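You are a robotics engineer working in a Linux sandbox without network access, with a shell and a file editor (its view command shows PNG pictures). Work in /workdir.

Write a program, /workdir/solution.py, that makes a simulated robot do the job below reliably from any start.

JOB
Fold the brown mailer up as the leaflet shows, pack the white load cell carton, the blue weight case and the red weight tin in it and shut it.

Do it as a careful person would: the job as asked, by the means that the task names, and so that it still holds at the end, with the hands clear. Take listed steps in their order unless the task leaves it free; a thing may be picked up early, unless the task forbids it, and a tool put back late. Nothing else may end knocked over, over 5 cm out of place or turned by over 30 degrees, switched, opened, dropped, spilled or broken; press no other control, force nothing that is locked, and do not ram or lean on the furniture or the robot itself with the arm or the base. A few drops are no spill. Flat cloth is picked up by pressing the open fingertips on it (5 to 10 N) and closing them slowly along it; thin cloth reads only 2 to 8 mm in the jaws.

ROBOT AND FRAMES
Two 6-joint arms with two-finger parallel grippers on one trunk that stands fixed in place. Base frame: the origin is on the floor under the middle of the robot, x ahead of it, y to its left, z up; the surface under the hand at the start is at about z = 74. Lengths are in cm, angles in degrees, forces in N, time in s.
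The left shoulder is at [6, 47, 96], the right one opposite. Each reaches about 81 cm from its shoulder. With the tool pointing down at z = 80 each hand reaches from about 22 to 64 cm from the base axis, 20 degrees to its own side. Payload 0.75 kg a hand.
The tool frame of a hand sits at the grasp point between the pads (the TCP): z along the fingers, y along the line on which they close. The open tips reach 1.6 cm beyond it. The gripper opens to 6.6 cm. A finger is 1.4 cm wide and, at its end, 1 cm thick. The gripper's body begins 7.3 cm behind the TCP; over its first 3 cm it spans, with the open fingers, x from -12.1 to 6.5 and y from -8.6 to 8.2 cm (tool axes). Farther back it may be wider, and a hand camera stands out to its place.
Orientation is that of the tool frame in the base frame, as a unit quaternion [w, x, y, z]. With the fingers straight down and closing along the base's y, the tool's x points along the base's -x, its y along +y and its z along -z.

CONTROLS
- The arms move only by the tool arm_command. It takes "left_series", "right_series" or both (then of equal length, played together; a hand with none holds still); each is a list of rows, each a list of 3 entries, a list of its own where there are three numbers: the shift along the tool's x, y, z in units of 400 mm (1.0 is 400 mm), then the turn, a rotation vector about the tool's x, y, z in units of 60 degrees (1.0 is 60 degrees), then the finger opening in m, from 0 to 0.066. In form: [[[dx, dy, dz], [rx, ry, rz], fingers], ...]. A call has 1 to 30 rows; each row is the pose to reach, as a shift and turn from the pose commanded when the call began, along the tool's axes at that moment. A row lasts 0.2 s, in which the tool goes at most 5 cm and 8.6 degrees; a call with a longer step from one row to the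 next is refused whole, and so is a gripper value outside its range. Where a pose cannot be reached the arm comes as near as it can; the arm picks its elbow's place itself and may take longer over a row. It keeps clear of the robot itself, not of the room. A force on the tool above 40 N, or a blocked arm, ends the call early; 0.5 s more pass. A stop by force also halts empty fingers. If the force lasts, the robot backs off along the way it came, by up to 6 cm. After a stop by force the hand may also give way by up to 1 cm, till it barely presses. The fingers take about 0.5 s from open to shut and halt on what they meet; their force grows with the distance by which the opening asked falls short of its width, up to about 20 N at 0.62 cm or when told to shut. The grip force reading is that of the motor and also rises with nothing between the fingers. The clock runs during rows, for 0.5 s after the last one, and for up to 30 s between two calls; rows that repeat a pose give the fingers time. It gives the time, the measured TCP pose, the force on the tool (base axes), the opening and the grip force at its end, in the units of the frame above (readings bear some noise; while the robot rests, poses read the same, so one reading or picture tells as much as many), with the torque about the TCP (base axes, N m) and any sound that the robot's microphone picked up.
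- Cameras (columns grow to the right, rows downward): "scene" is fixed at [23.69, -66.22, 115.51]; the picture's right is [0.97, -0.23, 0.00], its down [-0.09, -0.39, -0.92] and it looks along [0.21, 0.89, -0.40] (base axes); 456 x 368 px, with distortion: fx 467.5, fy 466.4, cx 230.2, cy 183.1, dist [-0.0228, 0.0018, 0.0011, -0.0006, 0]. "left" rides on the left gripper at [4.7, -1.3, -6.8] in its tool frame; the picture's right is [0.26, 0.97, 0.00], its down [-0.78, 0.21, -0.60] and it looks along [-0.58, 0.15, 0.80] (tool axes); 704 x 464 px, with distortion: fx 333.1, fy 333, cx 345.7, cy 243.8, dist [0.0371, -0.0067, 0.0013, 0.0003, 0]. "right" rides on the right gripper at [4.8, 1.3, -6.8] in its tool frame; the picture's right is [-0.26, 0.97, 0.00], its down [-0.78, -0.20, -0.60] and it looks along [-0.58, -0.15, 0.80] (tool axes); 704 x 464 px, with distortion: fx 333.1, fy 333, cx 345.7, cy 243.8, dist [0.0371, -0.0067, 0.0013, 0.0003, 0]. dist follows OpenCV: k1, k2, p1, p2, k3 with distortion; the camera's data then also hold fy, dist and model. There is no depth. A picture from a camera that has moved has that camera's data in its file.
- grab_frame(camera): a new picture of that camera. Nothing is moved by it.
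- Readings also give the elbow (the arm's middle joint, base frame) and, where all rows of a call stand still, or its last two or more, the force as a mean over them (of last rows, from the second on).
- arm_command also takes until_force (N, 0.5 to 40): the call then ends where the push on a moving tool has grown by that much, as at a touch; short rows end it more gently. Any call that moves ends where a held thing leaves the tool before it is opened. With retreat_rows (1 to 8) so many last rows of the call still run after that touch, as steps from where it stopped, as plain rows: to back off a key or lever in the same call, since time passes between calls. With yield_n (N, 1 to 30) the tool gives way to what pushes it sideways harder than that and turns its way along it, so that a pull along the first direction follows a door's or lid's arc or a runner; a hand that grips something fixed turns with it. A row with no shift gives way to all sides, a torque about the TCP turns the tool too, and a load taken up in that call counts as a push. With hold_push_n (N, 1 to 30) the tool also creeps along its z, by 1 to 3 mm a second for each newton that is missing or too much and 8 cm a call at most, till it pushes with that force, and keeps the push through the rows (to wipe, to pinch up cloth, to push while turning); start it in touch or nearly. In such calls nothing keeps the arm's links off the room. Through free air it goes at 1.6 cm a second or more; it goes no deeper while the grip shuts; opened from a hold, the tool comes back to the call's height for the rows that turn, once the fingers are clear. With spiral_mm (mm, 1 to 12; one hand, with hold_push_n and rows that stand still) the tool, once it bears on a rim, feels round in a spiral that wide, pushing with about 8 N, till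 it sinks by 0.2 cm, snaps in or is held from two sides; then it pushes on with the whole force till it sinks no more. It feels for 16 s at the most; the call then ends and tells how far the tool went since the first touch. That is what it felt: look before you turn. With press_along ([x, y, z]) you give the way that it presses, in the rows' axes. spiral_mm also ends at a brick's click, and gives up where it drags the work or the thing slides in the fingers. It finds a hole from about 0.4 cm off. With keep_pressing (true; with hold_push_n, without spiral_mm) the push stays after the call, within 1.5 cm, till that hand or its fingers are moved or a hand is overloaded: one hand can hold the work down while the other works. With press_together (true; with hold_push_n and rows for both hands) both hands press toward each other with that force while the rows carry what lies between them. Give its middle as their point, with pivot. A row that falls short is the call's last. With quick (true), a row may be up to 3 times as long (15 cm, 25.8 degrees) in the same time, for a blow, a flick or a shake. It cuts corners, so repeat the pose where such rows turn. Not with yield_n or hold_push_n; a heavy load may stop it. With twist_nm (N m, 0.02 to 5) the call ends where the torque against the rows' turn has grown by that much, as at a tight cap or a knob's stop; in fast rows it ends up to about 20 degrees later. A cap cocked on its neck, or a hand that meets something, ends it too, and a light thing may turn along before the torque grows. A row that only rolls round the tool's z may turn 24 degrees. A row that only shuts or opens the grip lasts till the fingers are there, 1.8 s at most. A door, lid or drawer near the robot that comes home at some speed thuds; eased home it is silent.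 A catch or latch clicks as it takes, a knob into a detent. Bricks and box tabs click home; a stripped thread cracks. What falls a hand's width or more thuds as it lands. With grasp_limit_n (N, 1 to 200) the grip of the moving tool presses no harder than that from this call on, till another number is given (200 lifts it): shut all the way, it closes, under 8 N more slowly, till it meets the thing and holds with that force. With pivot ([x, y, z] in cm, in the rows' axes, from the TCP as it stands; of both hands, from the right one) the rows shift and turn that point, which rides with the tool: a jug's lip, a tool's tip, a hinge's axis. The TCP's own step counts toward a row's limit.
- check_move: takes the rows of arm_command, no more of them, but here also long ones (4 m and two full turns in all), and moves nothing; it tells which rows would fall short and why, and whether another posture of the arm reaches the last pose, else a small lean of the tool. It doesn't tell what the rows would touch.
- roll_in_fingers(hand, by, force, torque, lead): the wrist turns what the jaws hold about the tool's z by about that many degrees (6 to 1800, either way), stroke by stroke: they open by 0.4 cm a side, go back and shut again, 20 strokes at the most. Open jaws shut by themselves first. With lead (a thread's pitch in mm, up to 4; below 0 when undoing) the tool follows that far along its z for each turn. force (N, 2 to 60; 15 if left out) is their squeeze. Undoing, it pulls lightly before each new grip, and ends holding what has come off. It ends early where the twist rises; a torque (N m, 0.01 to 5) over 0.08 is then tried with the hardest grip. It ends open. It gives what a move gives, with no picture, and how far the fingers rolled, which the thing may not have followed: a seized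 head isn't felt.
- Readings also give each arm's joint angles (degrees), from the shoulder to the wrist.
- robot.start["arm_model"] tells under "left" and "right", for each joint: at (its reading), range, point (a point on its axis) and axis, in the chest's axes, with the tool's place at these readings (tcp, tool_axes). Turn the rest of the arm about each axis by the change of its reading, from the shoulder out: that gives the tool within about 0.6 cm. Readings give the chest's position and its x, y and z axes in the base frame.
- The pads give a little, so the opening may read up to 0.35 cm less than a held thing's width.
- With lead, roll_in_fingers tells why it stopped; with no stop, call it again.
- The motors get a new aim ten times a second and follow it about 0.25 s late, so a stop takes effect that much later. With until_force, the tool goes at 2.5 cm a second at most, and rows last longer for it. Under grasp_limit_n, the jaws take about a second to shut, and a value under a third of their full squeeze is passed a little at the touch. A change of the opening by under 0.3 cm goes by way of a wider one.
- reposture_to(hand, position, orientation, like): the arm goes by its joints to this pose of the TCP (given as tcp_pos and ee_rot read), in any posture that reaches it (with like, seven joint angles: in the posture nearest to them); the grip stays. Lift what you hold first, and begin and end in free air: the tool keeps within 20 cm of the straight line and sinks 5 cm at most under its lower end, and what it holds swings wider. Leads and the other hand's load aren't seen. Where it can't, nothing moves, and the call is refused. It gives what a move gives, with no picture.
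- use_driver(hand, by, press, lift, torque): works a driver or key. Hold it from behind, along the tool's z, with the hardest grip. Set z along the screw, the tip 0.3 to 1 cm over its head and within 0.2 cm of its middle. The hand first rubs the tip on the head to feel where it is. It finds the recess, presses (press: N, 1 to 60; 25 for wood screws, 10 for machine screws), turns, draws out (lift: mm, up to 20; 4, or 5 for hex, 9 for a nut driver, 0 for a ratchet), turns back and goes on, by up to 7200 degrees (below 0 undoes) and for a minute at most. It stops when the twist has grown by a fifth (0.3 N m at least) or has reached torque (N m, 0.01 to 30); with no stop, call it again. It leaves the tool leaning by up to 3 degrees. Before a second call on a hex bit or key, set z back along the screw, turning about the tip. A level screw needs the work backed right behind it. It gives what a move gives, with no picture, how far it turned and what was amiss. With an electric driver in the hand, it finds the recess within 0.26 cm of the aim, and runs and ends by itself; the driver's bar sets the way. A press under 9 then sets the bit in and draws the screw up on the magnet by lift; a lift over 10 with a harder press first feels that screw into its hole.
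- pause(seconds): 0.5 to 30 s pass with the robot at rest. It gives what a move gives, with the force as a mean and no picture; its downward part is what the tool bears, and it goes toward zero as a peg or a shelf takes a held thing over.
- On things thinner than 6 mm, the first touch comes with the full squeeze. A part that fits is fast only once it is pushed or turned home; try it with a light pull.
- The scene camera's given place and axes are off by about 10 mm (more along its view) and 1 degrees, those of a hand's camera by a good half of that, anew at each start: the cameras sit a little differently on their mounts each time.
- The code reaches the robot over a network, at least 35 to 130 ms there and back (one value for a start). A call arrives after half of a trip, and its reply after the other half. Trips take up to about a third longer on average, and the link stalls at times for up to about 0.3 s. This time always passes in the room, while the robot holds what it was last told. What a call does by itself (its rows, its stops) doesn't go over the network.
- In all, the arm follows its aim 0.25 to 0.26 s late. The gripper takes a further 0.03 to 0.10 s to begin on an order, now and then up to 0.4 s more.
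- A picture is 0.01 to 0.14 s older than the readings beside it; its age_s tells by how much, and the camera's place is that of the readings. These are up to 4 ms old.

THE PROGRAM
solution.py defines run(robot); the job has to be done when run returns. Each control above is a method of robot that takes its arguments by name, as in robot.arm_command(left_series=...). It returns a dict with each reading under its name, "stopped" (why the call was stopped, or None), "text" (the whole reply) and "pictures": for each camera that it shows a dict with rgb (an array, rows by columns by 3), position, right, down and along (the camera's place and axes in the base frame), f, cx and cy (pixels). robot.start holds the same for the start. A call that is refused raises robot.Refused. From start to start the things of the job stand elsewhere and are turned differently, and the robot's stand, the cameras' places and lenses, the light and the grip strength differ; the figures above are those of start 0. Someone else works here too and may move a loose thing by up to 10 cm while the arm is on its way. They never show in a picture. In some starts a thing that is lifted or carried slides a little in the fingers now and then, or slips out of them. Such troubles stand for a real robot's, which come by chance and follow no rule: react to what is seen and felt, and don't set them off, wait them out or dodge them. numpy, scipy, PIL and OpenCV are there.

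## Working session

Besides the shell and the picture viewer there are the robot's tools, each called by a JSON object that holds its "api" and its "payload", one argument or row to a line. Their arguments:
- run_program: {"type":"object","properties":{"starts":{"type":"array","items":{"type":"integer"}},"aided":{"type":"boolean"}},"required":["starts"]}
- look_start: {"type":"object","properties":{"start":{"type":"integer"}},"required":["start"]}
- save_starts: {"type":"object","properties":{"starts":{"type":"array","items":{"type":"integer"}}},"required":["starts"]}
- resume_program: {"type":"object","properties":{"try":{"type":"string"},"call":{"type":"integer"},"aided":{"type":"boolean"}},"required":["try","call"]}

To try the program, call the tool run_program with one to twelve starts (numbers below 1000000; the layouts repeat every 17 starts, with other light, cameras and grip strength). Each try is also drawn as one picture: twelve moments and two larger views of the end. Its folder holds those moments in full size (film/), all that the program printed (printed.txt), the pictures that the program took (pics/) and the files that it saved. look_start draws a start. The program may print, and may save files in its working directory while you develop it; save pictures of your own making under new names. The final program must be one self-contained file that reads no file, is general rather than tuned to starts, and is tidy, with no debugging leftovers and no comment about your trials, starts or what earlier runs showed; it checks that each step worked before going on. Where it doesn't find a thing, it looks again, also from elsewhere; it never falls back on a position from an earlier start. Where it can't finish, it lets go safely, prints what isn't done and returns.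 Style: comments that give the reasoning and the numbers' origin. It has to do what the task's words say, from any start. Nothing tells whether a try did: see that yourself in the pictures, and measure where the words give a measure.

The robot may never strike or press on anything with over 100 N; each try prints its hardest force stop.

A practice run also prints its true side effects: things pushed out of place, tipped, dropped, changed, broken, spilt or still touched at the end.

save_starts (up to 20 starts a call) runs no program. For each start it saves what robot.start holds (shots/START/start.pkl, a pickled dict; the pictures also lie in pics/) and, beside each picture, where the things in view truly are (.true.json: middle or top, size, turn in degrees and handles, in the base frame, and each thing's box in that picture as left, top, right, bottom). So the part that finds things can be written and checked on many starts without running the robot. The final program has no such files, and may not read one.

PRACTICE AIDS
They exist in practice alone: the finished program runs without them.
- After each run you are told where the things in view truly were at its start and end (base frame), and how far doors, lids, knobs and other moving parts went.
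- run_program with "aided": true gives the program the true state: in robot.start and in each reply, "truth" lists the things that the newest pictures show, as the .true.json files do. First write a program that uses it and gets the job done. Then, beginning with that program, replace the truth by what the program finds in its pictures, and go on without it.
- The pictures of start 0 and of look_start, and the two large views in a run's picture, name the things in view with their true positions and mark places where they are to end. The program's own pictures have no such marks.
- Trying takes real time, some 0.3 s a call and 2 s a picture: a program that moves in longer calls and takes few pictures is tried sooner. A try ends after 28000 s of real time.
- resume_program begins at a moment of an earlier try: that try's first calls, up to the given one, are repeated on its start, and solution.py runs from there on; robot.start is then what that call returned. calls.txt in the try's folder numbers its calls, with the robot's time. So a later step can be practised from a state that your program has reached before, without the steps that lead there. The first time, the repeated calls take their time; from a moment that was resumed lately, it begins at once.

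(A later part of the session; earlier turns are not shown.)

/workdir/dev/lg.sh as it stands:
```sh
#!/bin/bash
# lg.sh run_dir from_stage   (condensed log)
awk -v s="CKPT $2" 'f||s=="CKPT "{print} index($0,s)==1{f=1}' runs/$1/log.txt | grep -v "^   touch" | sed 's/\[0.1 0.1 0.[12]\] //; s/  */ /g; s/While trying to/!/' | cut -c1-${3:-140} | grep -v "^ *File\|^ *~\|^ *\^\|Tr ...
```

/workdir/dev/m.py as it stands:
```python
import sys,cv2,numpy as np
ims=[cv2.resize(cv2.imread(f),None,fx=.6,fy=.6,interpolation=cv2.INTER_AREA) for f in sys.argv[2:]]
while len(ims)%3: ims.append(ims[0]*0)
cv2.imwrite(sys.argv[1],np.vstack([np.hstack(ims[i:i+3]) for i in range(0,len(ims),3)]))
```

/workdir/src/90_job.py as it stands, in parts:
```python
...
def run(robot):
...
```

{"api": "run_program", "payload": {
  "starts": [154,155,156,159,163,165]
}}

```text
start 154: the program ran to its end; ended at 249 s after 160 calls; force stops 0; side effects: none; picture: runs/086_start154/film.png
truly, at the start (base frame, cm): brown mailer middle [32.2, 25.6, 74.1], turned -75.0 degrees; white load cell carton middle [30.0, -4.3, 74.8], turned -142.0 degrees; brown mailer inside top [32.6, 25.7, 74.3], turned -75.0 degrees; blue weight case middle [40.8, -5.8, 74.8], turned 138.0 degrees; red weight tin middle [45.9, 5.7, 74.8], turned 113.0 degrees; brown mailer right inner wall middle [36.8, 8.0, 74.1], turned to 0.0 degrees (shut 90.0, open 0.0); brown mailer right front ear middle [26.9, 12.8, 74.1], turned to -0.0 degrees (shut 90.0, open 0.0); brown mailer right wall top middle [36.0, 11.1, 74.1], turned to 0.0 degrees (shut 90.0, open 0.0); blue spacer middle [36.5, -19.0, 74.6], turned -86.0 degrees; brown mailer right outer wall middle [35.2, 14.2, 74.1], turned to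 -0.0 degrees (shut 90.0, open 0.0); brown mailer back wall middle [40.4, 27.8, 74.1], turned to -0.0 degrees (shut 90.0, open 0.0); bar load cell middle [29.0, -23.5, 76.5], turned -90.0 degrees; brown mailer left back ear middle [37.5, 38.4, 74.1], turned to 0.0 degrees (shut 90.0, open 0.0); brown mailer lid middle [48.5, 29.9, 74.1], turned to -0.0 degrees (shut 90.0, open 0.0); brown mailer left lid wing middle [46.1, 39.5, 74.1], turned to 0.0 degrees (shut 90.0, open 0.0); thumb nut middle [44.0, -19.0, 74.7], turned 0.0 degrees
truly, at the end (base frame, cm): brown mailer middle [32.2, 25.6, 74.1], turned -75.0 degrees; white load cell carton middle [26.3, -8.1, 74.8], turned -142.0 degrees; brown mailer inside top [32.6, 25.7, 74.3], turned -75.0 degrees; blue weight case middle [40.8, -5.8, 74.8], turned 138.0 degrees; red weight tin middle [45.9, 5.7, 74.8], turned 113.0 degrees; balance base middle [36.5, -47.0, 76.8], turned -90.0 degrees; brown mailer left inner wall middle [27.5, 43.1, 74.1], turned to 0.0 degrees (shut 90.0, open 0.0); brown mailer left wall top middle [28.3, 40.1, 74.1], turned to 0.0 degrees (shut 90.0, open 0.0); brown mailer left back ear middle [37.5, 38.4, 74.1], turned to 0.0 degrees (shut 90.0, open 0.0); brown mailer left outer wall middle [29.1, 36.9, 74.1], turned to -0.0 degrees (shut 90.0, open 0.0); brown mailer left lid wing middle [46.1, 39.5, 74.1], turned to 0.0 degrees (shut 90.0, open 0.0); brown mailer left front ear middle [21.2, 34.0, 74.1], turned to -0.0 degrees (shut 90.0, open 0.0); blue spacer middle [36.5, -27.5, 74.6], turned -95.0 degrees; pan pad middle [51.5, -41.5, 74.9], turned -90.0 degrees; pan pad middle [52.1, -46.5, 74.9], turned -90.0 degrees; brown mailer back wall middle [40.4, 27.8, 74.1], turned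 to -0.0 degrees (shut 90.0, open 0.0)
truly, parts that move: brown mailer right inner wall turns from 90 (shut) to 0 (open) degrees: 0 at the start, 0 to 0 on the way, 0 at the end; brown mailer right front ear turns from 90 (shut) to 0 (open) degrees: -0 at the start, -0 to -0 on the way, -0 at the end; brown mailer right wall top turns from 90 (shut) to 0 (open) degrees: 0 at the start, 0 to 0 on the way, 0 at the end; brown mailer right outer wall turns from 90 (shut) to 0 (open) degrees: -0 at the start, -0 to -0 on the way, -0 at the end; brown mailer back wall turns from 90 (shut) to 0 (open) degrees: -0 at the start, -0 to -0 on the way, -0 at the end; brown mailer left back ear turns from 90 (shut) to 0 (open) degrees: 0 at the start, 0 to 0 on the way, 0 at the end; brown mailer lid turns from 90 (shut) to 0 (open) degrees: -0 at the start, -0 to -0 on the way, -0 at the end; brown mailer left lid wing turns from 90 (shut) to 0 (open) degrees: 0 at the start, 0 to 0 on the way, 0 at the end
UP could not move the white load cell carton aside
real 202

start 155: the program ran to its end; ended at 1560 s after 629 calls; force stops 0; side effects: none; picture: runs/086_start155/film.png
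truly, at the start (base frame, cm): brown mailer middle [35.5, 30.7, 74.1], turned -105.0 degrees; white load cell carton middle [57.3, 8.0, 74.8], turned -110.0 degrees; brown mailer inside top [35.9, 30.6, 74.3], turned -105.0 degrees; blue weight case middle [28.6, -8.8, 74.8], turned 27.0 degrees; red weight tin middle [43.5, -1.4, 74.8], turned -45.0 degrees; brown mailer left outer wall middle [38.7, 42.0, 74.1], turned to -0.0 degrees (shut 90.0, open 0.0); brown mailer left front ear middle [30.3, 43.5, 74.1], turned to -0.0 degrees (shut 90.0, open 0.0); brown mailer left wall top middle [39.5, 45.1, 74.1], turned to 0.0 degrees (shut 90.0, open 0.0); brown mailer front wall middle [27.3, 32.9, 74.1], turned to 0.0 degrees (shut 90.0, open 0.0); brown mailer left inner wall middle [40.4, 48.2, 74.1], turned to 0.0 degrees (shut 90.0, open 0.0); brown mailer left back ear middle [46.6, 39.0, 74.1], turned to 0.0 degrees (shut 90.0, open 0.0); brown mailer back wall middle [43.8, 28.4, 74.1], turned to -0.0 degrees (shut 90.0, open 0.0); brown mailer right inner wall middle [30.7, 13.1, 74.1], turned to 0.0 degrees (shut 90.0, open 0.0); blue spacer middle [36.5, -19.0, 74.6], turned -86.0 degrees; thumb nut middle [44.0, -19.0, 74.7], turned 0.0 degrees; brown mailer right outer wall middle [32.4, 19.3, 74.1], turned to -0.0 degrees (shut 90.0, open 0.0)
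truly, at the end (base frame, cm): brown mailer middle [34.8, 2.8, 74.1], turned -82.0 degrees; balance base middle [36.5, -47.0, 76.8], turned -90.0 degrees; pan pad middle [51.5, -41.5, 74.9], turned -90.0 degrees; blue spacer middle [36.5, -27.5, 74.6], turned -95.0 degrees; pan pad middle [52.1, -46.5, 74.9], turned -90.0 degrees; pan pad middle [52.1, -36.5, 74.9], turned -90.0 degrees; display module middle [52.0, -54.8, 75.1], turned -90.0 degrees; thumb nut middle [44.0, -27.0, 74.7], turned 0.0 degrees; bar load cell middle [29.0, -23.5, 76.5], turned -90.0 degrees; pan pad middle [51.5, -31.5, 74.9], turned -90.0 degrees; pan carrier middle [32.5, -69.5, 74.8], turned -85.0 degrees; blue spacer middle [36.5, -19.0, 74.6], turned -86.0 degrees; bubble level middle [51.5, -25.5, 74.8], turned -90.0 degrees; thumb nut middle [44.0, -19.0, 74.7], turned 0.0 degrees; round pan middle [49.0, -70.5, 75.3], turned 0.0 degrees; brown mailer left wall top middle [33.6, 11.2, 80.0], turned to 83.8 degrees (shut 90.0, open 0.0)
truly, parts that move: brown mailer left outer wall turns from 90 (shut) to 0 (open) degrees: -0 at the start, -0 to 90.5 on the way, 89.5 at the end; brown mailer left front ear turns from 90 (shut) to 0 (open) degrees: -0 at the start, -12.2 to 148.9 on the way, 89.5 at the end; brown mailer left wall top turns from 90 (shut) to 0 (open) degrees: 0 at the start, 0 to 98.6 on the way, 83.8 at the end; brown mailer front wall turns from 90 (shut) to 0 (open) degrees: 0 at the start, 0 to 147.5 on the way, 87.9 at the end; brown mailer left inner wall turns from 90 (shut) to 0 (open) degrees: 0 at the start, -0.1 to 104.3 on the way, 95.5 at the end; brown mailer left back ear turns from 90 (shut) to 0 (open) degrees: 0 at the start, -78.4 to 150.7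 on the way, 89.5 at the end; brown mailer back wall turns from 90 (shut) to 0 (open) degrees: -0 at the start, -0.1 to 160.9 on the way, 88.3 at the end; brown mailer right inner wall turns from 90 (shut) to 0 (open) degrees: 0 at the start, 0 to 110.4 on the way, 95.9 at the end
0)
CKPT close 629 t 1560 pics 89 cpu 176
ALL DONE
real 1265

start 156: the program ran to its end; ended at 1625 s after 666 calls; force stops 0; side effects: none; picture: runs/086_start156/film.png
truly, at the start (base frame, cm): brown mailer middle [48.9, 13.7, 74.1], turned 34.0 degrees; white load cell carton middle [55.8, -3.9, 74.8], turned -131.0 degrees; brown mailer inside top [48.6, 14.0, 74.3], turned 34.0 degrees; blue weight case middle [42.9, -12.8, 74.8], turned -116.0 degrees; red weight tin middle [50.7, -19.6, 74.8], turned 115.0 degrees; brown mailer left back ear middle [35.1, 14.6, 74.1], turned to 0.0 degrees (shut 90.0, open 0.0); brown mailer back wall middle [44.1, 20.8, 74.1], turned to -0.0 degrees (shut 90.0, open 0.0); brown mailer left lid wing middle [31.2, 22.4, 74.1], turned to 0.0 degrees (shut 90.0, open 0.0); brown mailer lid middle [39.5, 27.8, 74.1], turned to -0.0 degrees (shut 90.0, open 0.0); brown mailer left outer wall middle [39.1, 7.2, 74.1], turned to -0.0 degrees (shut 90.0, open 0.0); brown mailer left wall top middle [36.4, 5.4, 74.1], turned to 0.0 degrees (shut 90.0, open 0.0); brown mailer left inner wall middle [33.7, 3.6, 74.1], turned to 0.0 degrees (shut 90.0, open 0.0); brown mailer tuck flap middle [35.0, 34.5, 74.1], turned to -0.0 degrees (shut 90.0, open 0.0); brown mailer right back ear middle [53.3, 26.8, 74.1], turned to 0.0 degrees (shut 90.0, open 0.0); brown mailer right lid wing middle [47.6, 33.3, 74.1], turned to 0.0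 degrees (shut 90.0, open 0.0); brown mailer left front ear middle [44.4, 0.6, 74.1], turned to -0.0 degrees (shut 90.0, open 0.0)
truly, at the end (base frame, cm): brown mailer middle [35.7, 2.8, 74.1], turned -83.0 degrees; bar load cell middle [34.0, -33.5, 76.5], turned -90.0 degrees; blue spacer middle [41.5, -37.5, 74.6], turned -95.0 degrees; balance base middle [41.5, -57.0, 76.8], turned -90.0 degrees; thumb nut middle [49.0, -37.0, 74.7], turned 0.0 degrees; blue spacer middle [41.5, -29.0, 74.6], turned -86.0 degrees; thumb nut middle [49.0, -29.0, 74.7], turned 0.0 degrees; pan pad middle [56.5, -41.5, 74.9], turned -90.0 degrees; pan pad middle [57.1, -46.5, 74.9], turned -90.0 degrees; pan pad middle [56.5, -51.5, 74.9], turned -90.0 degrees; bubble level middle [56.5, -35.5, 74.8], turned -90.0 degrees; pan pad middle [57.1, -56.5, 74.9], turned -90.0 degrees; overload stop middle [56.5, -29.0, 74.6], turned -90.0 degrees; brown mailer left wall top middle [34.7, 11.3, 80.0], turned to 86.0 degrees (shut 90.0, open 0.0); display module middle [57.0, -64.8, 75.1], turned -90.0 degrees; brown mailer left outer wall middle [34.6, 11.6, 77.1], turned to 89.5 degrees (shut 90.0, open 0.0)
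truly, parts that move: brown mailer left back ear turns from 90 (shut) to 0 (open) degrees: 0 at the start, -78.9 to 148.6 on the way, 89.5 at the end; brown mailer back wall turns from 90 (shut) to 0 (open) degrees: -0 at the start, -0.1 to 161.4 on the way, 89.6 at the end; brown mailer left lid wing turns from 90 (shut) to 0 (open) degrees: 0 at the start, -4.6 to 120.7 on the way, 88.9 at the end; brown mailer lid turns from 90 (shut) to 0 (open) degrees: -0 at the start, -90.5 to 92.9 on the way, 92.8 at the end; brown mailer left outer wall turns from 90 (shut) to 0 (open) degrees: -0 at the start, -0 to 90.4 on the way, 89.5 at the end; brown mailer left wall top turns from 90 (shut) to 0 (open) degrees: 0 at the start, 0 to 99.6 on the way, 86 at the end; brown mailer left inner wall turns from 90 (shut) to 0 (open) degrees: 0 at the start, -0.1 to 109.7 on the way, 93.2 at the end; brown mailer tuck flap turns from 90 (shut) to 0 (open) degrees: -0 at the start, -0.5 to 115.5 on the way, 86.5 at the end
7)
CKPT close 666 t 1625 pics 90 cpu 172
ALL DONE
real 1345

start 159: the program ran to its end; ended at 1614 s after 634 calls; force stops 0; side effects: none; picture: runs/086_start159/film.png
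truly, at the start (base frame, cm): brown mailer middle [41.3, 27.8, 74.1], turned -99.0 degrees; white load cell carton middle [38.4, -5.5, 74.8], turned -169.0 degrees; brown mailer inside top [41.7, 27.7, 74.3], turned -99.0 degrees; blue weight case middle [56.5, -18.6, 74.8], turned -163.0 degrees; red weight tin middle [47.7, -8.2, 74.8], turned 42.0 degrees; brown mailer front wall middle [32.9, 29.1, 74.1], turned to 0.0 degrees (shut 90.0, open 0.0); brown mailer right front ear middle [31.3, 18.2, 74.1], turned to -0.0 degrees (shut 90.0, open 0.0); brown mailer right outer wall middle [39.6, 16.2, 74.1], turned to -0.0 degrees (shut 90.0, open 0.0); brown mailer left front ear middle [34.6, 39.9, 74.1], turned to -0.0 degrees (shut 90.0, open 0.0); brown mailer left outer wall middle [43.1, 39.4, 74.1], turned to -0.0 degrees (shut 90.0, open 0.0); brown mailer back wall middle [49.8, 26.5, 74.1], turned to -0.0 degrees (shut 90.0, open 0.0); brown mailer right wall top middle [39.1, 13.0, 74.1], turned to 0.0 degrees (shut 90.0, open 0.0); brown mailer right inner wall middle [38.6, 9.8, 74.1], turned to 0.0 degrees (shut 90.0, open 0.0); brown mailer left wall top middle [43.5, 42.6, 74.1], turned to 0.0 degrees (shut 90.0, open 0.0); brown mailer right back ear middle [48.0, 15.7, 74.1], turned to 0.0 degrees (shut 90.0, open 0.0); brown mailer left back ear middle [51.3, 37.4, 74.1], turned to 0.0 degrees (shut 90.0, open 0.0)
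truly, at the end (base frame, cm): brown mailer middle [36.0, 2.6, 74.1], turned -87.0 degrees; balance base middle [41.5, -52.0, 76.8], turned -90.0 degrees; blue spacer middle [41.5, -32.5, 74.6], turned -95.0 degrees; bar load cell middle [34.0, -28.5, 76.5], turned -90.0 degrees; thumb nut middle [49.0, -32.0, 74.7], turned 0.0 degrees; pan pad middle [56.5, -46.5, 74.9], turned -90.0 degrees; blue spacer middle [41.5, -24.0, 74.6], turned -86.0 degrees; pan pad middle [57.1, -41.5, 74.9], turned -90.0 degrees; pan pad middle [56.5, -36.5, 74.9], turned -90.0 degrees; pan pad middle [57.1, -51.5, 74.9], turned -90.0 degrees; thumb nut middle [49.0, -24.0, 74.7], turned 0.0 degrees; bubble level middle [56.5, -30.5, 74.8], turned -90.0 degrees; display module middle [57.0, -59.8, 75.1], turned -90.0 degrees; brown mailer left wall top middle [35.6, 11.1, 80.0], turned to 85.4 degrees (shut 90.0, open 0.0); pan carrier middle [37.5, -74.5, 74.8], turned -85.0 degrees; overload stop middle [56.5, -24.0, 74.6], turned -90.0 degrees
truly, parts that move: brown mailer front wall turns from 90 (shut) to 0 (open) degrees: 0 at the start, 0 to 146.6 on the way, 87.5 at the end; brown mailer right front ear turns from 90 (shut) to 0 (open) degrees: -0 at the start, -23.9 to 150.4 on the way, 89.5 at the end; brown mailer right outer wall turns from 90 (shut) to 0 (open) degrees: -0 at the start, -0.1 to 90.4 on the way, 89.5 at the end; brown mailer left front ear turns from 90 (shut) to 0 (open) degrees: -0 at the start, -23.9 to 147.6 on the way, 89.5 at the end; brown mailer left outer wall turns from 90 (shut) to 0 (open) degrees: -0 at the start, -0 to 90.4 on the way, 89.5 at the end; brown mailer back wall turns from 90 (shut) to 0 (open) degrees: -0 at the start, -0.1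 to 161 on the way, 89 at the end; brown mailer right wall top turns from 90 (shut) to 0 (open) degrees: 0 at the start, 0 to 99.2 on the way, 85.3 at the end; brown mailer right inner wall turns from 90 (shut) to 0 (open) degrees: 0 at the start, -0.1 to 109.2 on the way, 94 at the end
3)
CKPT close 634 t 1614 pics 91 cpu 195
ALL DONE
real 1279

start 163: the program ran to its end; ended at 1523 s after 630 calls; force stops 0; side effects: none; picture: runs/086_start163/film.png
truly, at the start (base frame, cm): brown mailer middle [39.3, 18.3, 74.1], turned -147.0 degrees; white load cell carton middle [56.7, -13.1, 74.8], turned -17.0 degrees; brown mailer inside top [39.5, 18.0, 74.3], turned -147.0 degrees; blue weight case middle [43.9, -14.2, 74.8], turned -169.0 degrees; red weight tin middle [35.3, -10.7, 74.8], turned -28.0 degrees; blue spacer middle [36.5, -29.0, 74.6], turned -86.0 degrees; thumb nut middle [44.0, -29.0, 74.7], turned 0.0 degrees; brown mailer right lid wing middle [40.4, -1.3, 74.1], turned to 0.0 degrees (shut 90.0, open 0.0); overload stop middle [51.5, -29.0, 74.6], turned -90.0 degrees; brown mailer tuck flap middle [52.9, -2.6, 74.1], turned to -0.0 degrees (shut 90.0, open 0.0); bar load cell middle [29.0, -33.5, 76.5], turned -90.0 degrees; brown mailer right back ear middle [34.7, 5.3, 74.1], turned to 0.0 degrees (shut 90.0, open 0.0); brown mailer right outer wall middle [29.5, 11.9, 74.1], turned to -0.0 degrees (shut 90.0, open 0.0); brown mailer lid middle [48.6, 4.1, 74.1], turned to -0.0 degrees (shut 90.0, open 0.0); thumb nut middle [44.0, -37.0, 74.7], turned 0.0 degrees; brown mailer right wall top middle [26.7, 10.1, 74.1], turned to 0.0 degrees (shut 90.0, open 0.0)
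truly, at the end (base frame, cm): brown mailer middle [35.6, 2.4, 74.1], turned -86.0 degrees; blue spacer middle [36.5, -37.5, 74.6], turned -95.0 degrees; bar load cell middle [29.0, -33.5, 76.5], turned -90.0 degrees; balance base middle [36.5, -57.0, 76.8], turned -90.0 degrees; thumb nut middle [44.0, -37.0, 74.7], turned 0.0 degrees; blue spacer middle [36.5, -29.0, 74.6], turned -86.0 degrees; pan pad middle [51.5, -41.5, 74.9], turned -90.0 degrees; pan pad middle [52.1, -46.5, 74.9], turned -90.0 degrees; pan pad middle [51.5, -51.5, 74.9], turned -90.0 degrees; thumb nut middle [44.0, -29.0, 74.7], turned 0.0 degrees; bubble level middle [51.5, -35.5, 74.8], turned -90.0 degrees; pan pad middle [52.1, -56.5, 74.9], turned -90.0 degrees; overload stop middle [51.5, -29.0, 74.6], turned -90.0 degrees; display module middle [52.0, -64.8, 75.1], turned -90.0 degrees; brown mailer left wall top middle [35.1, 10.9, 80.0], turned to 86.3 degrees (shut 90.0, open 0.0); brown mailer left outer wall middle [35.0, 11.2, 77.1], turned to 89.5 degrees (shut 90.0, open 0.0)
truly, parts that move: brown mailer right lid wing turns from 90 (shut) to 0 (open) degrees: 0 at the start, -0.2 to 125.6 on the way, 88.9 at the end; brown mailer tuck flap turns from 90 (shut) to 0 (open) degrees: -0 at the start, -0.1 to 116.2 on the way, 87.6 at the end; brown mailer right back ear turns from 90 (shut) to 0 (open) degrees: 0 at the start, -78.6 to 147.2 on the way, 89.5 at the end; brown mailer right outer wall turns from 90 (shut) to 0 (open) degrees: -0 at the start, -0 to 90.4 on the way, 89.5 at the end; brown mailer lid turns from 90 (shut) to 0 (open) degrees: -0 at the start, -91.5 to 91.9 on the way, 91.7 at the end; brown mailer right wall top turns from 90 (shut) to 0 (open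) degrees: 0 at the start, 0 to 99.8 on the way, 84.2 at the end; brown mailer right front ear turns from 90 (shut) to 0 (open) degrees: -0 at the start, -23.7 to 149.6 on the way, 89.4 at the end; brown mailer right inner wall turns from 90 (shut) to 0 (open) degrees: 0 at the start, 0 to 108.8 on the way, 95 at the end
1)
CKPT close 630 t 1523 pics 85 cpu 167
ALL DONE
real 1223

start 165: the program ran to its end; ended at 1167 s after 508 calls; force stops 4, the hardest at 40 N; side effects: none; picture: runs/086_start165/film.png
truly, at the start (base frame, cm): brown mailer middle [35.0, 32.6, 74.1], turned -122.0 degrees; white load cell carton middle [47.3, -9.5, 74.8], turned 36.0 degrees; brown mailer inside top [35.4, 32.4, 74.3], turned -122.0 degrees; blue weight case middle [28.9, -9.1, 74.8], turned 147.0 degrees; red weight tin middle [37.0, 0.9, 74.8], turned -141.0 degrees; blue spacer middle [36.5, -19.0, 74.6], turned -86.0 degrees; brown mailer right lid wing middle [44.2, 15.2, 74.1], turned to 0.0 degrees (shut 90.0, open 0.0); brown mailer left outer wall middle [41.3, 42.5, 74.1], turned to -0.0 degrees (shut 90.0, open 0.0); brown mailer left wall top middle [43.0, 45.3, 74.1], turned to 0.0 degrees (shut 90.0, open 0.0); brown mailer right back ear middle [36.3, 18.8, 74.1], turned to 0.0 degrees (shut 90.0, open 0.0); thumb nut middle [44.0, -19.0, 74.7], turned 0.0 degrees; brown mailer left inner wall middle [44.7, 48.0, 74.1], turned to 0.0 degrees (shut 90.0, open 0.0); brown mailer left front ear middle [33.8, 46.4, 74.1], turned to -0.0 degrees (shut 90.0, open 0.0); brown mailer right inner wall middle [25.4, 17.2, 74.1], turned to 0.0 degrees (shut 90.0, open 0.0); brown mailer left back ear middle [48.0, 37.4, 74.1], turned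 to 0.0 degrees (shut 90.0, open 0.0); brown mailer right wall top middle [27.1, 19.9, 74.1], turned to 0.0 degrees (shut 90.0, open 0.0)
truly, at the end (base frame, cm): brown mailer middle [39.6, 4.7, 74.1], turned -91.0 degrees; white load cell carton middle [56.1, -22.9, 74.8], turned 90.0 degrees; brown mailer inside top [40.0, 4.7, 74.3], turned -91.0 degrees; blue weight case middle [57.4, 41.9, 74.8], turned -120.0 degrees; red weight tin middle [53.2, 51.9, 74.8], turned -93.0 degrees; balance base middle [36.5, -47.0, 76.8], turned -90.0 degrees; pan pad middle [51.5, -41.5, 74.9], turned -90.0 degrees; pan pad middle [52.1, -46.5, 74.9], turned -90.0 degrees; blue spacer middle [36.5, -27.5, 74.6], turned -95.0 degrees; pan pad middle [52.1, -36.5, 74.9], turned -90.0 degrees; display module middle [52.0, -54.8, 75.1], turned -90.0 degrees; thumb nut middle [44.0, -27.0, 74.7], turned 0.0 degrees; bar load cell middle [29.0, -23.5, 76.5], turned -90.0 degrees; pan pad middle [51.5, -31.5, 74.9], turned -90.0 degrees; brown mailer left inner wall middle [39.9, 22.9, 74.3], turned to -0.1 degrees (shut 90.0, open 0.0); pan carrier middle [32.5, -69.5, 74.8], turned -85.0 degrees
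truly, parts that move: brown mailer right lid wing turns from 90 (shut) to 0 (open) degrees: 0 at the start, 0 to 0.3 on the way, 0.2 at the end; brown mailer left outer wall turns from 90 (shut) to 0 (open) degrees: -0 at the start, -0 to 0.9 on the way, 0.8 at the end; brown mailer left wall top turns from 90 (shut) to 0 (open) degrees: 0 at the start, -0.1 to 0.3 on the way, -0.1 at the end; brown mailer right back ear turns from 90 (shut) to 0 (open) degrees: 0 at the start, -78.5 to 147.8 on the way, 88.2 at the end; brown mailer left inner wall turns from 90 (shut) to 0 (open) degrees: 0 at the start, -0.1 to 0 on the way, -0.1 at the end; brown mailer left front ear turns from 90 (shut) to 0 (open) degrees: -0 at the start, -8.1 to 152.2 on the way, 72.9 at the end; brown mailer right inner wall turns from 90 (shut) to 0 (open) degrees: 0 at the start, -0.1 to 17.4 on the way, 6.2 at the end; brown mailer left back ear turns from 90 (shut) to 0 (open) degrees: 0 at the start, -78.5 to 148.4 on the way, 87.9 at the end
  4.6 -0.9]  
GIVEUP could not lock the right wall
real 948
```

```bash
cd /workdir; for d in $(ls runs | tail -6); do echo "== $d"; grep -v "heard: click\|^   touch\| look \|CKPT\|found\|carry" runs/$d/log.txt | cut -c1-150; done
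```

```text
== 086_start154
mailer [32.49 25.22 14.87] 12 1 edge 22 white [30.2 -4.5 38.1] blue [ 40.9  -6.1 137.3] red [46.2  5.5 31.1]
While trying to move the white load cell carton aside: the white load cell carton is nowhere to be seen.
While trying to move the white load cell carton aside: the white load cell carton is nowhere to be seen.
While trying to move the white load cell carton aside: the white load cell carton is nowhere to be seen.
While trying to move the white load cell carton aside: the white load cell carton is nowhere to be seen.
While trying to move the white load cell carton aside: the white load cell carton is nowhere to be seen.
While trying to move the white load cell carton aside: the white load cell carton is nowhere to be seen.
GIVEUP could not move the white load cell carton aside
real 202
== 086_start155
mailer [ 35.37  30.55 -15.27] 12 1 edge 22 white [57.1  8.  71.8] blue [28.5 -8.8 27.4] red [43.5 -1.3  9.2]
ALL DONE
real 1265
== 086_start156
mailer [ 48.65  13.62 123.56] 12 1 edge 27 white [55.4 -4.1 49.2] blue [ 42.6 -12.9  64.6] red [ 50.3 -19.6  80.7]
While trying to pack the white load cell carton: the white load cell carton has moved.
ALL DONE
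real 1345
== 086_start159
mailer [40.62 27.51 -8.5 ] 12 1 edge 26 white [37.8 -5.7 10.4] blue [ 55.8 -18.8  18. ] red [47.1 -8.3 49.9]
   !! 420 ['row 4 (left hand): left; the commanded pose is now the']
ALL DONE
real 1279
== 086_start163
mailer [ 39.07  18.4  -56.85] 12 1 edge 22 white [ 56.6 -13.  162.6] blue [ 43.7 -13.9  10.5] red [ 35.2 -10.5  11.9]
   !! 442 ['row 4 (left hand): left; the commanded pose is now the']
ALL DONE
real 1223
== 086_start165
mailer [ 34.78  32.49 -32.1 ] 12 1 edge 22 white [47.  -9.4 36.7] blue [ 28.7  -9.1 147.4] red [36.7  1.  71.2]
While trying to lock the right wall: the right wall does not roll in.
   !! 448 ['row 4 (left hand): FORCE at 40 N (the readings are fro']
While trying to lock the right wall: stopped in row 4 (left hand): the force on the tool passed its limit at 40 N (the readings are from after the sto
   !! 465 ['row 5 (left hand): FORCE at 40 N (the readings are fro']
While trying to lock the right wall: stopped in row 5 (left hand): the force on the tool passed its limit at 40 N (the readings are from after the sto
   !! 482 ['row 3 (left hand): FORCE at 40 N (the readings are fro']
While trying to lock the right wall: stopped in row 3 (left hand): the force on the tool passed its limit at 40 N (the readings are from after the sto
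   !! 499 ['row 3 (left hand): FORCE at 40 N (the readings are fro']
While trying to lock the right wall: stopped in row 3 (left hand): the force on the tool passed its limit at 40 N (the readings are from after the sto
GIVEUP could not lock the right wall
real 948
```

```bash
cd /workdir; dev/lg.sh 086_start165 front_wall 170; awk '/CKPT ears/{f=1} f&&/touch/' runs/086_start165/log.txt; ls runs/086_start154/pics/*.png | tail -32 | xargs -n1 basename | tr '\n' ' '; python - <<'E'
import glob,subprocess
fs=sorted(glob.glob('/workdir/runs/086_start154/pics/*.png'))[22:31]
print(fs); subprocess.run(['python','/workdir/dev/m.py','/tmp/a.png']+fs)
E
```

```text
 579 #271 look l [0.81] [41.8 5.4 0.1] Lbear -45(3)
 647 #291 look l [0.77] [0.1 0.1 0.3] [41.7 5.4 0.1] Lbear 88
 705 #307 look l [0.88] [41.9 5.4 0.3] Lfear 88
 729 #316 look r [0.8] [42. 5.4 -0. ] Rbear -45(3)
 787 #334 look r [0.84] [41.8 5.3 0.3] Rbear 91
 839 #350 look r [0.9] [42. 5.4 0.2] Rfear 89
CKPT ears 350 t 839 pics 56 cpu 104
 851 #356 look r [0.87] [40.2 6.6 2.1] 
! lock the right wall: the right wall does not roll in.
 932 #401 look r [0.85] [40.4 9.8 -0.6] Router 50 Rtop 84 Rinner 97
 952 #408 look r [0.8] [0.2 0.1 0.2] [40.3 9.9 -0.3] 
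 957 #410 look r [0.79] [40.3 9.9 -0.3] Router 50(1)
 970 #416 look r [0.83] [39.4 8.3 0.2] 
 1015 #439 look r [0.9] [38.6 4.4 -0.8] Router 16 Rtop 45 Rinner 48
 1045 #447 look r [0.79] [38.7 4.4 -0.9] 
 !! 448 ['row 4 (left hand): FORCE at 40 N (the readings are fro']
! lock the right wall: stopped in row 4 (left hand): the force on the tool passed its limit at 40 N (the readings are from after the stop); the commanded pose is now the 
 1058 #454 look r [0.86] [38.8 4.6 -0.9] 
 1072 #462 look r [0.86] [38.9 4.5 -0.6] 
 1076 #464 look r [0.71] [39. 4.5 -0.9] Router 26(2)
 !! 465 ['row 5 (left hand): FORCE at 40 N (the readings are fro']
! lock the right wall: stopped in row 5 (left hand): the force on the tool passed its limit at 40 N (the readings are from after the stop); the commanded pose is now the 
 1090 #471 look r [0.86] [39.1 4.5 -0.8] 
 1103 #479 look r [0.91] [39. 4.6 -0.9] 
 1108 #481 look r [0.84] [39.1 4.6 -0.9] Router 22(2)
 !! 482 ['row 3 (left hand): FORCE at 40 N (the readings are fro']
! lock the right wall: stopped in row 3 (left hand): the force on the tool passed its limit at 40 N (the readings are from after the stop); the commanded pose is now the 
 1123 #488 look r [0.82] [39. 4.5 -0.8] 
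 1136 #496 look r [0.77] [39.2 4.6 -0.9] 
 1142 #498 look r [0.88] [39.3 4.6 -1. ] Router 23(2)
 !! 499 ['row 3 (left hand): FORCE at 40 N (the readings are fro']
! lock the right wall: stopped in row 3 (left hand): the force on the tool passed its limit at 40 N (the readings are from after the stop); the commanded pose is now the 
 1156 #505 look r [0.89] [39.3 4.6 -0.9] 
GIVEUP could not lock the right wall
real 948
   touch l rise 0.03 e [ 0.1  0.2 -0.1] Fz 24
   touch r rise -0.08 e [-0.1 -0.1 -0. ] Fz 9
   touch l rise -0.22 e [-0.   0.2 -0.1] Fz 21
   touch l rise -0.03 e [ 0.1  0.1 -0. ] Fz 22
   touch l rise -0.26 e [-0.1  0.3 -0. ] Fz 20
   touch l rise -0.26 e [-0.2  0.3 -0. ] Fz 27
   touch l rise -0.23 e [-0.3  0.2 -0. ] Fz 24
   touch l rise -0.25 e [-0.2  0.3 -0.1] Fz 23
118_right.png 120_right.png 122_left.png 124_left.png 127_right.png 129_right.png 131_left.png 133_left.png 135_right.png 138_right.png 140_left.png 142_left.png 144_right.png 146_right.png 149_left.png 151_left.png 153_right.png 155_right.png 157_left.png 160_left.png 162_right.png 164_right.png 166_left.png 168_left.png 170_right.png 173_right.png 175_left.png 177_left.png 179_right.png 181_right.png 183_left.png 186_left.png ['/workdir/runs/086_start154/pics/068_left.png', '/workdir/runs/086_start154/pics/070_left.png', '/workdir/runs/086_start154/pics/073_left.png', '/workdir/runs/086_start154/pics/076_right.png', '/workdir/runs/086_start154/pics/078_right.png', '/workdir/runs/086_start154/pics/080_left.png', '/workdir/runs/086_start154/pics/082_right.png', '/workdir/runs/086_start154/pics/085_right.png', '/workdir/runs/086_start154/pics/087_left.png']
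```

View /tmp/a.png

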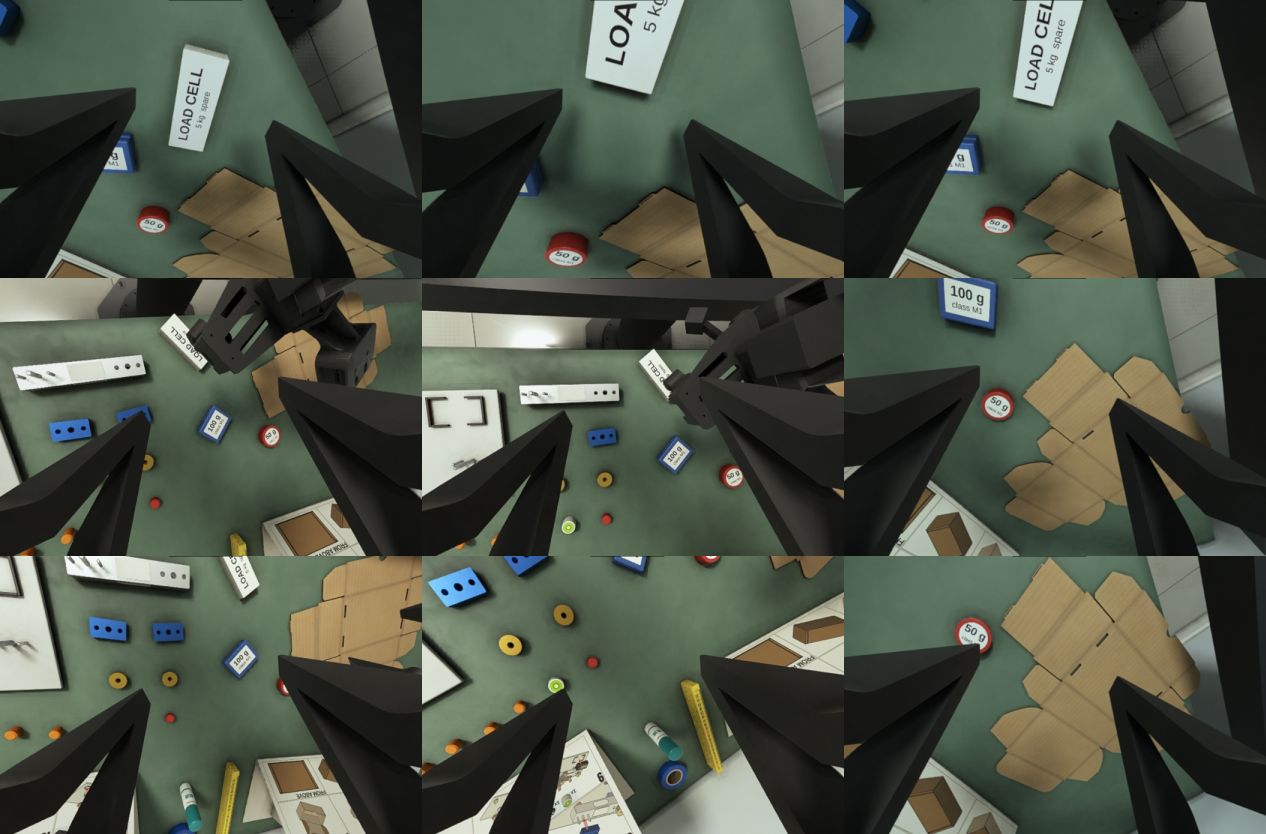

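```bash
cd /workdir; wc -l src/*.py; cp -r src /tmp/src_ctx16_a; cat src/70_carry.py
```

```text
   112 src/10_maths.py
   223 src/20_arm.py
   105 src/30_mailer.py
   104 src/40_space.py
   394 src/50_vision.py
   139 src/55_table.py
   271 src/60_worker.py
   207 src/70_carry.py
   417 src/80_fold.py
   170 src/85_lid.py
   174 src/90_job.py
  2316 total


# ---------------------------------------------------------------------------------------------- carrying

# Where the mailer is worked on: short of the table's far side while it is flat, then clear of the near edge,
# then where both hands reach into it and round its lid, and last where the left hand reaches behind it.
WORK, FOLD, PACK, SHUT = vec(35.8, 7, 0), vec(41.5, 6.5, 0), vec(33.7, -0.5, 0), vec(35.8, 3, 5)
TURNING_ROOM = vec(0, 3, 0)  # the blank's corners swing 2.5 beyond its sides, so it is turned away from the loose parts
MIDDLE = vec(36, -3)  # both hands reach this spot with ease
LOCKED_WALL = {hand: {f'{hand} {part}': angle for part, angle in (
    ('outer', 90), ('top', 82), ('inner', 97), ('front ear', 90), ('back ear', 90))} for hand in HANDS}
OPEN_BOX = {'front': 85, 'back': 85, 'lid': -48, **LOCKED_WALL['left'], **LOCKED_WALL['right']}


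class Carrier(Worker):
    """Picks the items up and puts them down."""

    def find(self, item):
        """Look where it was last seen, then round about (it may have been moved 10 cm), then all over the table.

        The box's walls hide what lies in it from any camera that is not straight above it.
        """
        def glances():
            box = [(self.mailer.place, 4)] * 2 * int(self.mailer.angles['front'] > 45)
            if item.place is not None:
                yield from box * int(np.linalg.norm(item.place[:2] - self.mailer.place[:2]) < 8)
                yield from [(item.place[:2] + step, 25) for step in ((0, 0), (-6, -9), (6, 9))]
            yield from box + [((x, y), 25) for y in (-12, 12, -34, 36) for x in (38, 52)]

        for spot, tilt in glances():
            if self.spot(item, self.glance(spot, distances=(26, 38), tilt=tilt)):
                return
        item.place = None
        raise Snag(f'the {item.name} is nowhere to be seen')

    def spot(self, item, view):
        """Locate the item in one view, on the table or on the floor of the box."""
        self.table.carve(view)
        item.level = 0.0
        if not item.locate([view]):
            return False
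        if (abs(apply(inv(self.mailer.pose), np.r_[item.place[:2], 0])[:2]) < (5.5, 8)).all():
            item.level = CARD
            item.locate([view])
        self.table.vacate(item.points())
        return True

    def packed(self, item, slack):
        """Whether it lies between the walls, at most slack into where the tuck flap and the wings will come down."""
        if item.place is None:
            return False
        return (abs(apply(inv(self.mailer.pose), item.points())[:, :2] - (0.35, 0)) < vec(5.3, 7.5) + slack).all()

    def room(self, hand, items, poses, opening):
        """The hand's clearance as it comes down to each of the poses, these items apart."""
        q = self.arm[hand].joints(np.vstack([shift(0, 0, up) @ poses for up in (0, 3.5, 7)]))
        return self.space(hand, opening, without=items).clearance(q, ['table']).reshape(3, -1).min(0)

    def plan_carry(self, item, targets, costs, grips, least_room):
        """The hand, grip and target (a pose of the item) that leave most room at least cost, or None."""
        plans = []
        for hand in HANDS:
            at_pick = self.room(hand, [item], item.pose() @ [grip.pose for grip in grips], item.opening)
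            merit = np.minimum(at_pick, 1.5) - [grip.lean / 50 + grip.width / 4 + grip.skew / 15 for grip in grips]
            enough = len(plans) + 12
            for k in [k for k in np.argsort(-merit) if at_pick[k] > -0.1][:40]:
                at_put = self.room(hand, [item], targets @ grips[k].pose, grips[k].width + 0.6)
                turning = abs(self.arm[hand].joints(targets @ grips[k].pose)
                              - self.arm[hand].joints(item.pose() @ grips[k].pose))[:, 5]
                total = merit[k] + np.minimum(at_put, 1.5) + np.minimum(at_put, 0) - costs - turning / 400
                total[at_put < least_room] = -np.inf
                if total.max() > -np.inf:
                    plans.append((total.max(), hand, grips[k], targets[total.argmax()]))
                if len(plans) == enough:
                    break
        return max(plans, key=lambda plan: plan[0])[1:] if plans else None

    def packing_room(self, item, poses):
        """The room that a hand will have to take the item from each of the poses, beside the open box, and pack it."""
        mailer, self.mailer = self.mailer, Mailer(PACK)
        self.mailer.angles.update(OPEN_BOX)
        slot = self.mailer.at((*item.slot[:2], CARD), turn(EZ * item.slot[2]))
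        grips = np.array([grip.pose for grip in item.grips(18) if grip.width == item.packed_by])
        rooms = [np.full(len(poses), -9.0)]
        for hand in HANDS:
            at_put = np.max([self.room(hand, self.items, slot @ twist((0, 0, spin, 0, 0, 0)) @ grips,
                                       item.packed_by + 0.6) for spin in (0, 180)], 0)
            usable = grips[at_put > -0.2]
            rooms += [self.room(hand, [item], poses @ grip, item.opening)
                      for grip in usable[::max(1, len(usable) // 9)]]
        self.mailer = mailer
        return np.max(rooms, 0)

    def holds(self, hand, grip):
        slack = 0.4 + grip.skew / 20  # askew, the pads may stay on their edges; they give by up to 0.35
        return grip.width - 0.7 < self.width(hand) < grip.width + slack

    def hover(self, hand, item, grip):
        """Look closely from above, where the arm's errors are the same as at the grip, and stop just over the item."""
        expected, T = item.pose(), item.pose() @ grip.pose
        perches = [shift(0, 0, up) @ T @ shift(back, 0, 0) for up in (8, 11, 14) for back in (3, 1, 0)]
        room = self.space(hand, 6.6).clearance(self.arm[hand].joints(np.array(perches)))
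        self.fly(hand, perches[np.minimum(room, 1.5).argmax()], 6.6)
        if not self.spot(item, self.picture(hand)):
            self.find(item)
        item.place[2] = min((item.place[2] + turn for turn in item.headings) if len(item.headings) == 2 else
                            [heading_of(expected)], key=lambda heading: abs(wrap(heading - heading_of(expected))))
        if gap(expected, item.pose())[0] > 1.2 or gap(expected, item.pose())[1] > 10:
            raise Snag(f'the {item.name} has moved')
        T = item.pose() @ grip.pose
        if gap(self.aim(hand), T)[0] > 16:
            self.fly(hand, shift(0, 0, 8) @ T)
        self.move(hand, shift(0, 0, 7) @ T, shift(0, 0, 2.3) @ T, grip=item.opening, rest=1, free=True)

    def pick(self, hand, item, grip):
        self.hover(hand, item, grip)
        if not item.covers_mat(self.picture(hand)):  # it may have been moved while the hand came down
            self.rise(hand, 6)
            self.hover(hand, item, grip)
        self.move(hand, item.pose() @ grip.pose, pace=0.8, rest=1)
        self.jaws(hand, 0)
        if not self.holds(hand, grip):
            self.jaws(hand, item.opening)
            raise Snag(f'the fingers missed the {item.name}')

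    def carry(self, item, hand, grip, target):
        self.pick(hand, item, grip)
        T, item.place = target @ grip.pose, None
        try:
            kept = (self.rise(hand, 8 if item.level else 3, 1.2) and self.holds(hand, grip)
                    and self.fly(hand, shift(0, 0, 7.5 if target[2, 3] > TABLE else 3) @ T, 0, item.cargo(grip), 2.5)
                    and self.holds(hand, grip) and self.move(hand, shift(0, 0, 0.6) @ T, pace=1.2, rest=1, free=True)
                    and self.move(hand, T, pace=0.3, rest=1))
        finally:
            under = self.tip(hand) @ inv(grip.pose)
            item.place, item.level = vec(*under[:2, 3], heading_of(under)), target[2, 3] - TABLE
        self.jaws(hand, max(grip.width, self.width(hand)) + 0.6)
        self.rise(hand, 8 if item.level else 5)
        if not kept:
            print(f'The {item.name} slipped out of the fingers; looking for it.')

    def free_places(self, item, reserved, apart):
        """Poses of the item clear of the reserved points and that far from all else, and the room they have to spare."""
        others = [other.points() for other in self.items if other is not item and other.place is not None]
        taken = cKDTree(np.vstack([self.table.points(), *others])[:, :2])
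        barred = cKDTree(reserved[:, :2])
        spots = np.array(list(itertools.product(np.arange(self.table.edge + 4, 60, 1.5), np.arange(-44, 57, 1.5))))
        spots = spots[(np.hypot(spots[:, 0] - 6, abs(spots[:, 1]) - 47) < 57) & (taken.query(spots)[0] > item.width / 2)
                      & (barred.query(spots)[0] > item.width / 2)]
        poses = np.array([flat_pose(*spot, heading) for spot in spots for heading in range(0, 360, 30)]).reshape(-1, 4, 4)
        rims = (item.prism()[:36] @ poses[:, :3, :3].transpose(0, 2, 1) + poses[:, None, :3, 3])[..., :2]
        room = np.minimum.reduce([taken.query(rims)[0] - apart, barred.query(rims)[0] - 1.5,
                                  rims[..., 0] - self.table.edge - 1]).min(1)
        return poses[room > 0], np.minimum(room[room > 0], 2)

    def plan_parking(self, item, reserved, near, weight, apart, least_ease):
        """A carry to a free place; each cm from near costs weight. Ease is the room for packing it from there."""
        targets, room = self.free_places(item, reserved, apart)
        costs = np.linalg.norm(targets[:, :2, 3] - near, axis=1) * weight - room
        order = np.argsort(costs)
        order = np.r_[order[:100], order[100::max(1, len(order) // 200)]]
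        if len(order) and least_ease is not None:
            ease = self.packing_room(item, targets[order])
            costs[order] -= 2 * np.clip(ease, -1, 1.2)
            order = order[ease > least_ease]
        return len(order) and self.plan_carry(item, targets[order], costs[order], item.grips(48, (0, 14, -14, 28, -28)),
                                              0.4 * (apart - 0.7))

    def park(self, item, reserved):
        """Put the item down clear of the reserved points, where it will be easy to pick up.

        Where the hand that reaches it reaches no roomy place, it hands the item on by way of the middle, once.
        A tight place, at which a finger might brush a neighbour, is the last resort.
        """
        self.stand_by(*HANDS)
        plan = self.plan_parking(item, reserved, item.place[:2], 0.04, 2.0, 0.6)
        if not plan and item not in self.relayed and np.linalg.norm(item.place[:2] - MIDDLE) > 8:
            plan = self.plan_parking(item, self.mailer.points(), MIDDLE, 0.25, 1.5, None)
            self.relayed.append(item)
        plan = plan or self.plan_parking(item, reserved, item.place[:2], 0.04, 0.7, -np.inf)
        if not plan:
            raise Snag(f'there is no way to move the {item.name} aside')
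        self.carry(item, *plan)

    def pack(self, item):
        """Put it in its slot, or as near to it as the others allow. Far things are first brought nearer."""
        self.stand_by(*HANDS)
        x, y, heading = item.slot
        others = [other.points() for other in self.items if other is not item and self.packed(other, 1)]
        taken = cKDTree(np.vstack([(0, 0, 0), *others])[:, :2])
        targets, costs = [], []
        for dx, dy in itertools.product((0, -0.3, 0.3, -0.7, 0.7), (0, -0.3, 0.3, -0.7, 0.7)):
            T = self.mailer.at((x + dx, y + dy, CARD), turn(EZ * heading))
            rim = apply(T, item.prism())
            extent = abs(apply(inv(self.mailer.pose), rim)[:, :2] - (0.2, 0)).max(0)
            room = min(taken.query(rim[:, :2])[0].min(), *(vec(5.05, 7.3) - extent))
            if room > 0.1:
                targets += [T @ pose((0, 0, 0), turn(EZ * spin)) for spin in item.headings]
                costs += [2.5 * math.hypot(dx, dy) - 3 * min(room, 0.35)] * len(item.headings)
        if not targets:
            raise Snag(f'there is no room in the box for the {item.name}')
        # A finger may brush a wall: the box is light and gives way.
        plan = self.plan_carry(item, np.array(targets), np.array(costs), item.grips(24), -0.45)
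        if plan:
            self.carry(item, *plan)
        else:
            self.park(item, np.vstack([self.mailer.points(), apply(self.mailer.pose, cover(BEARINGS * 14, [0]))]))
```

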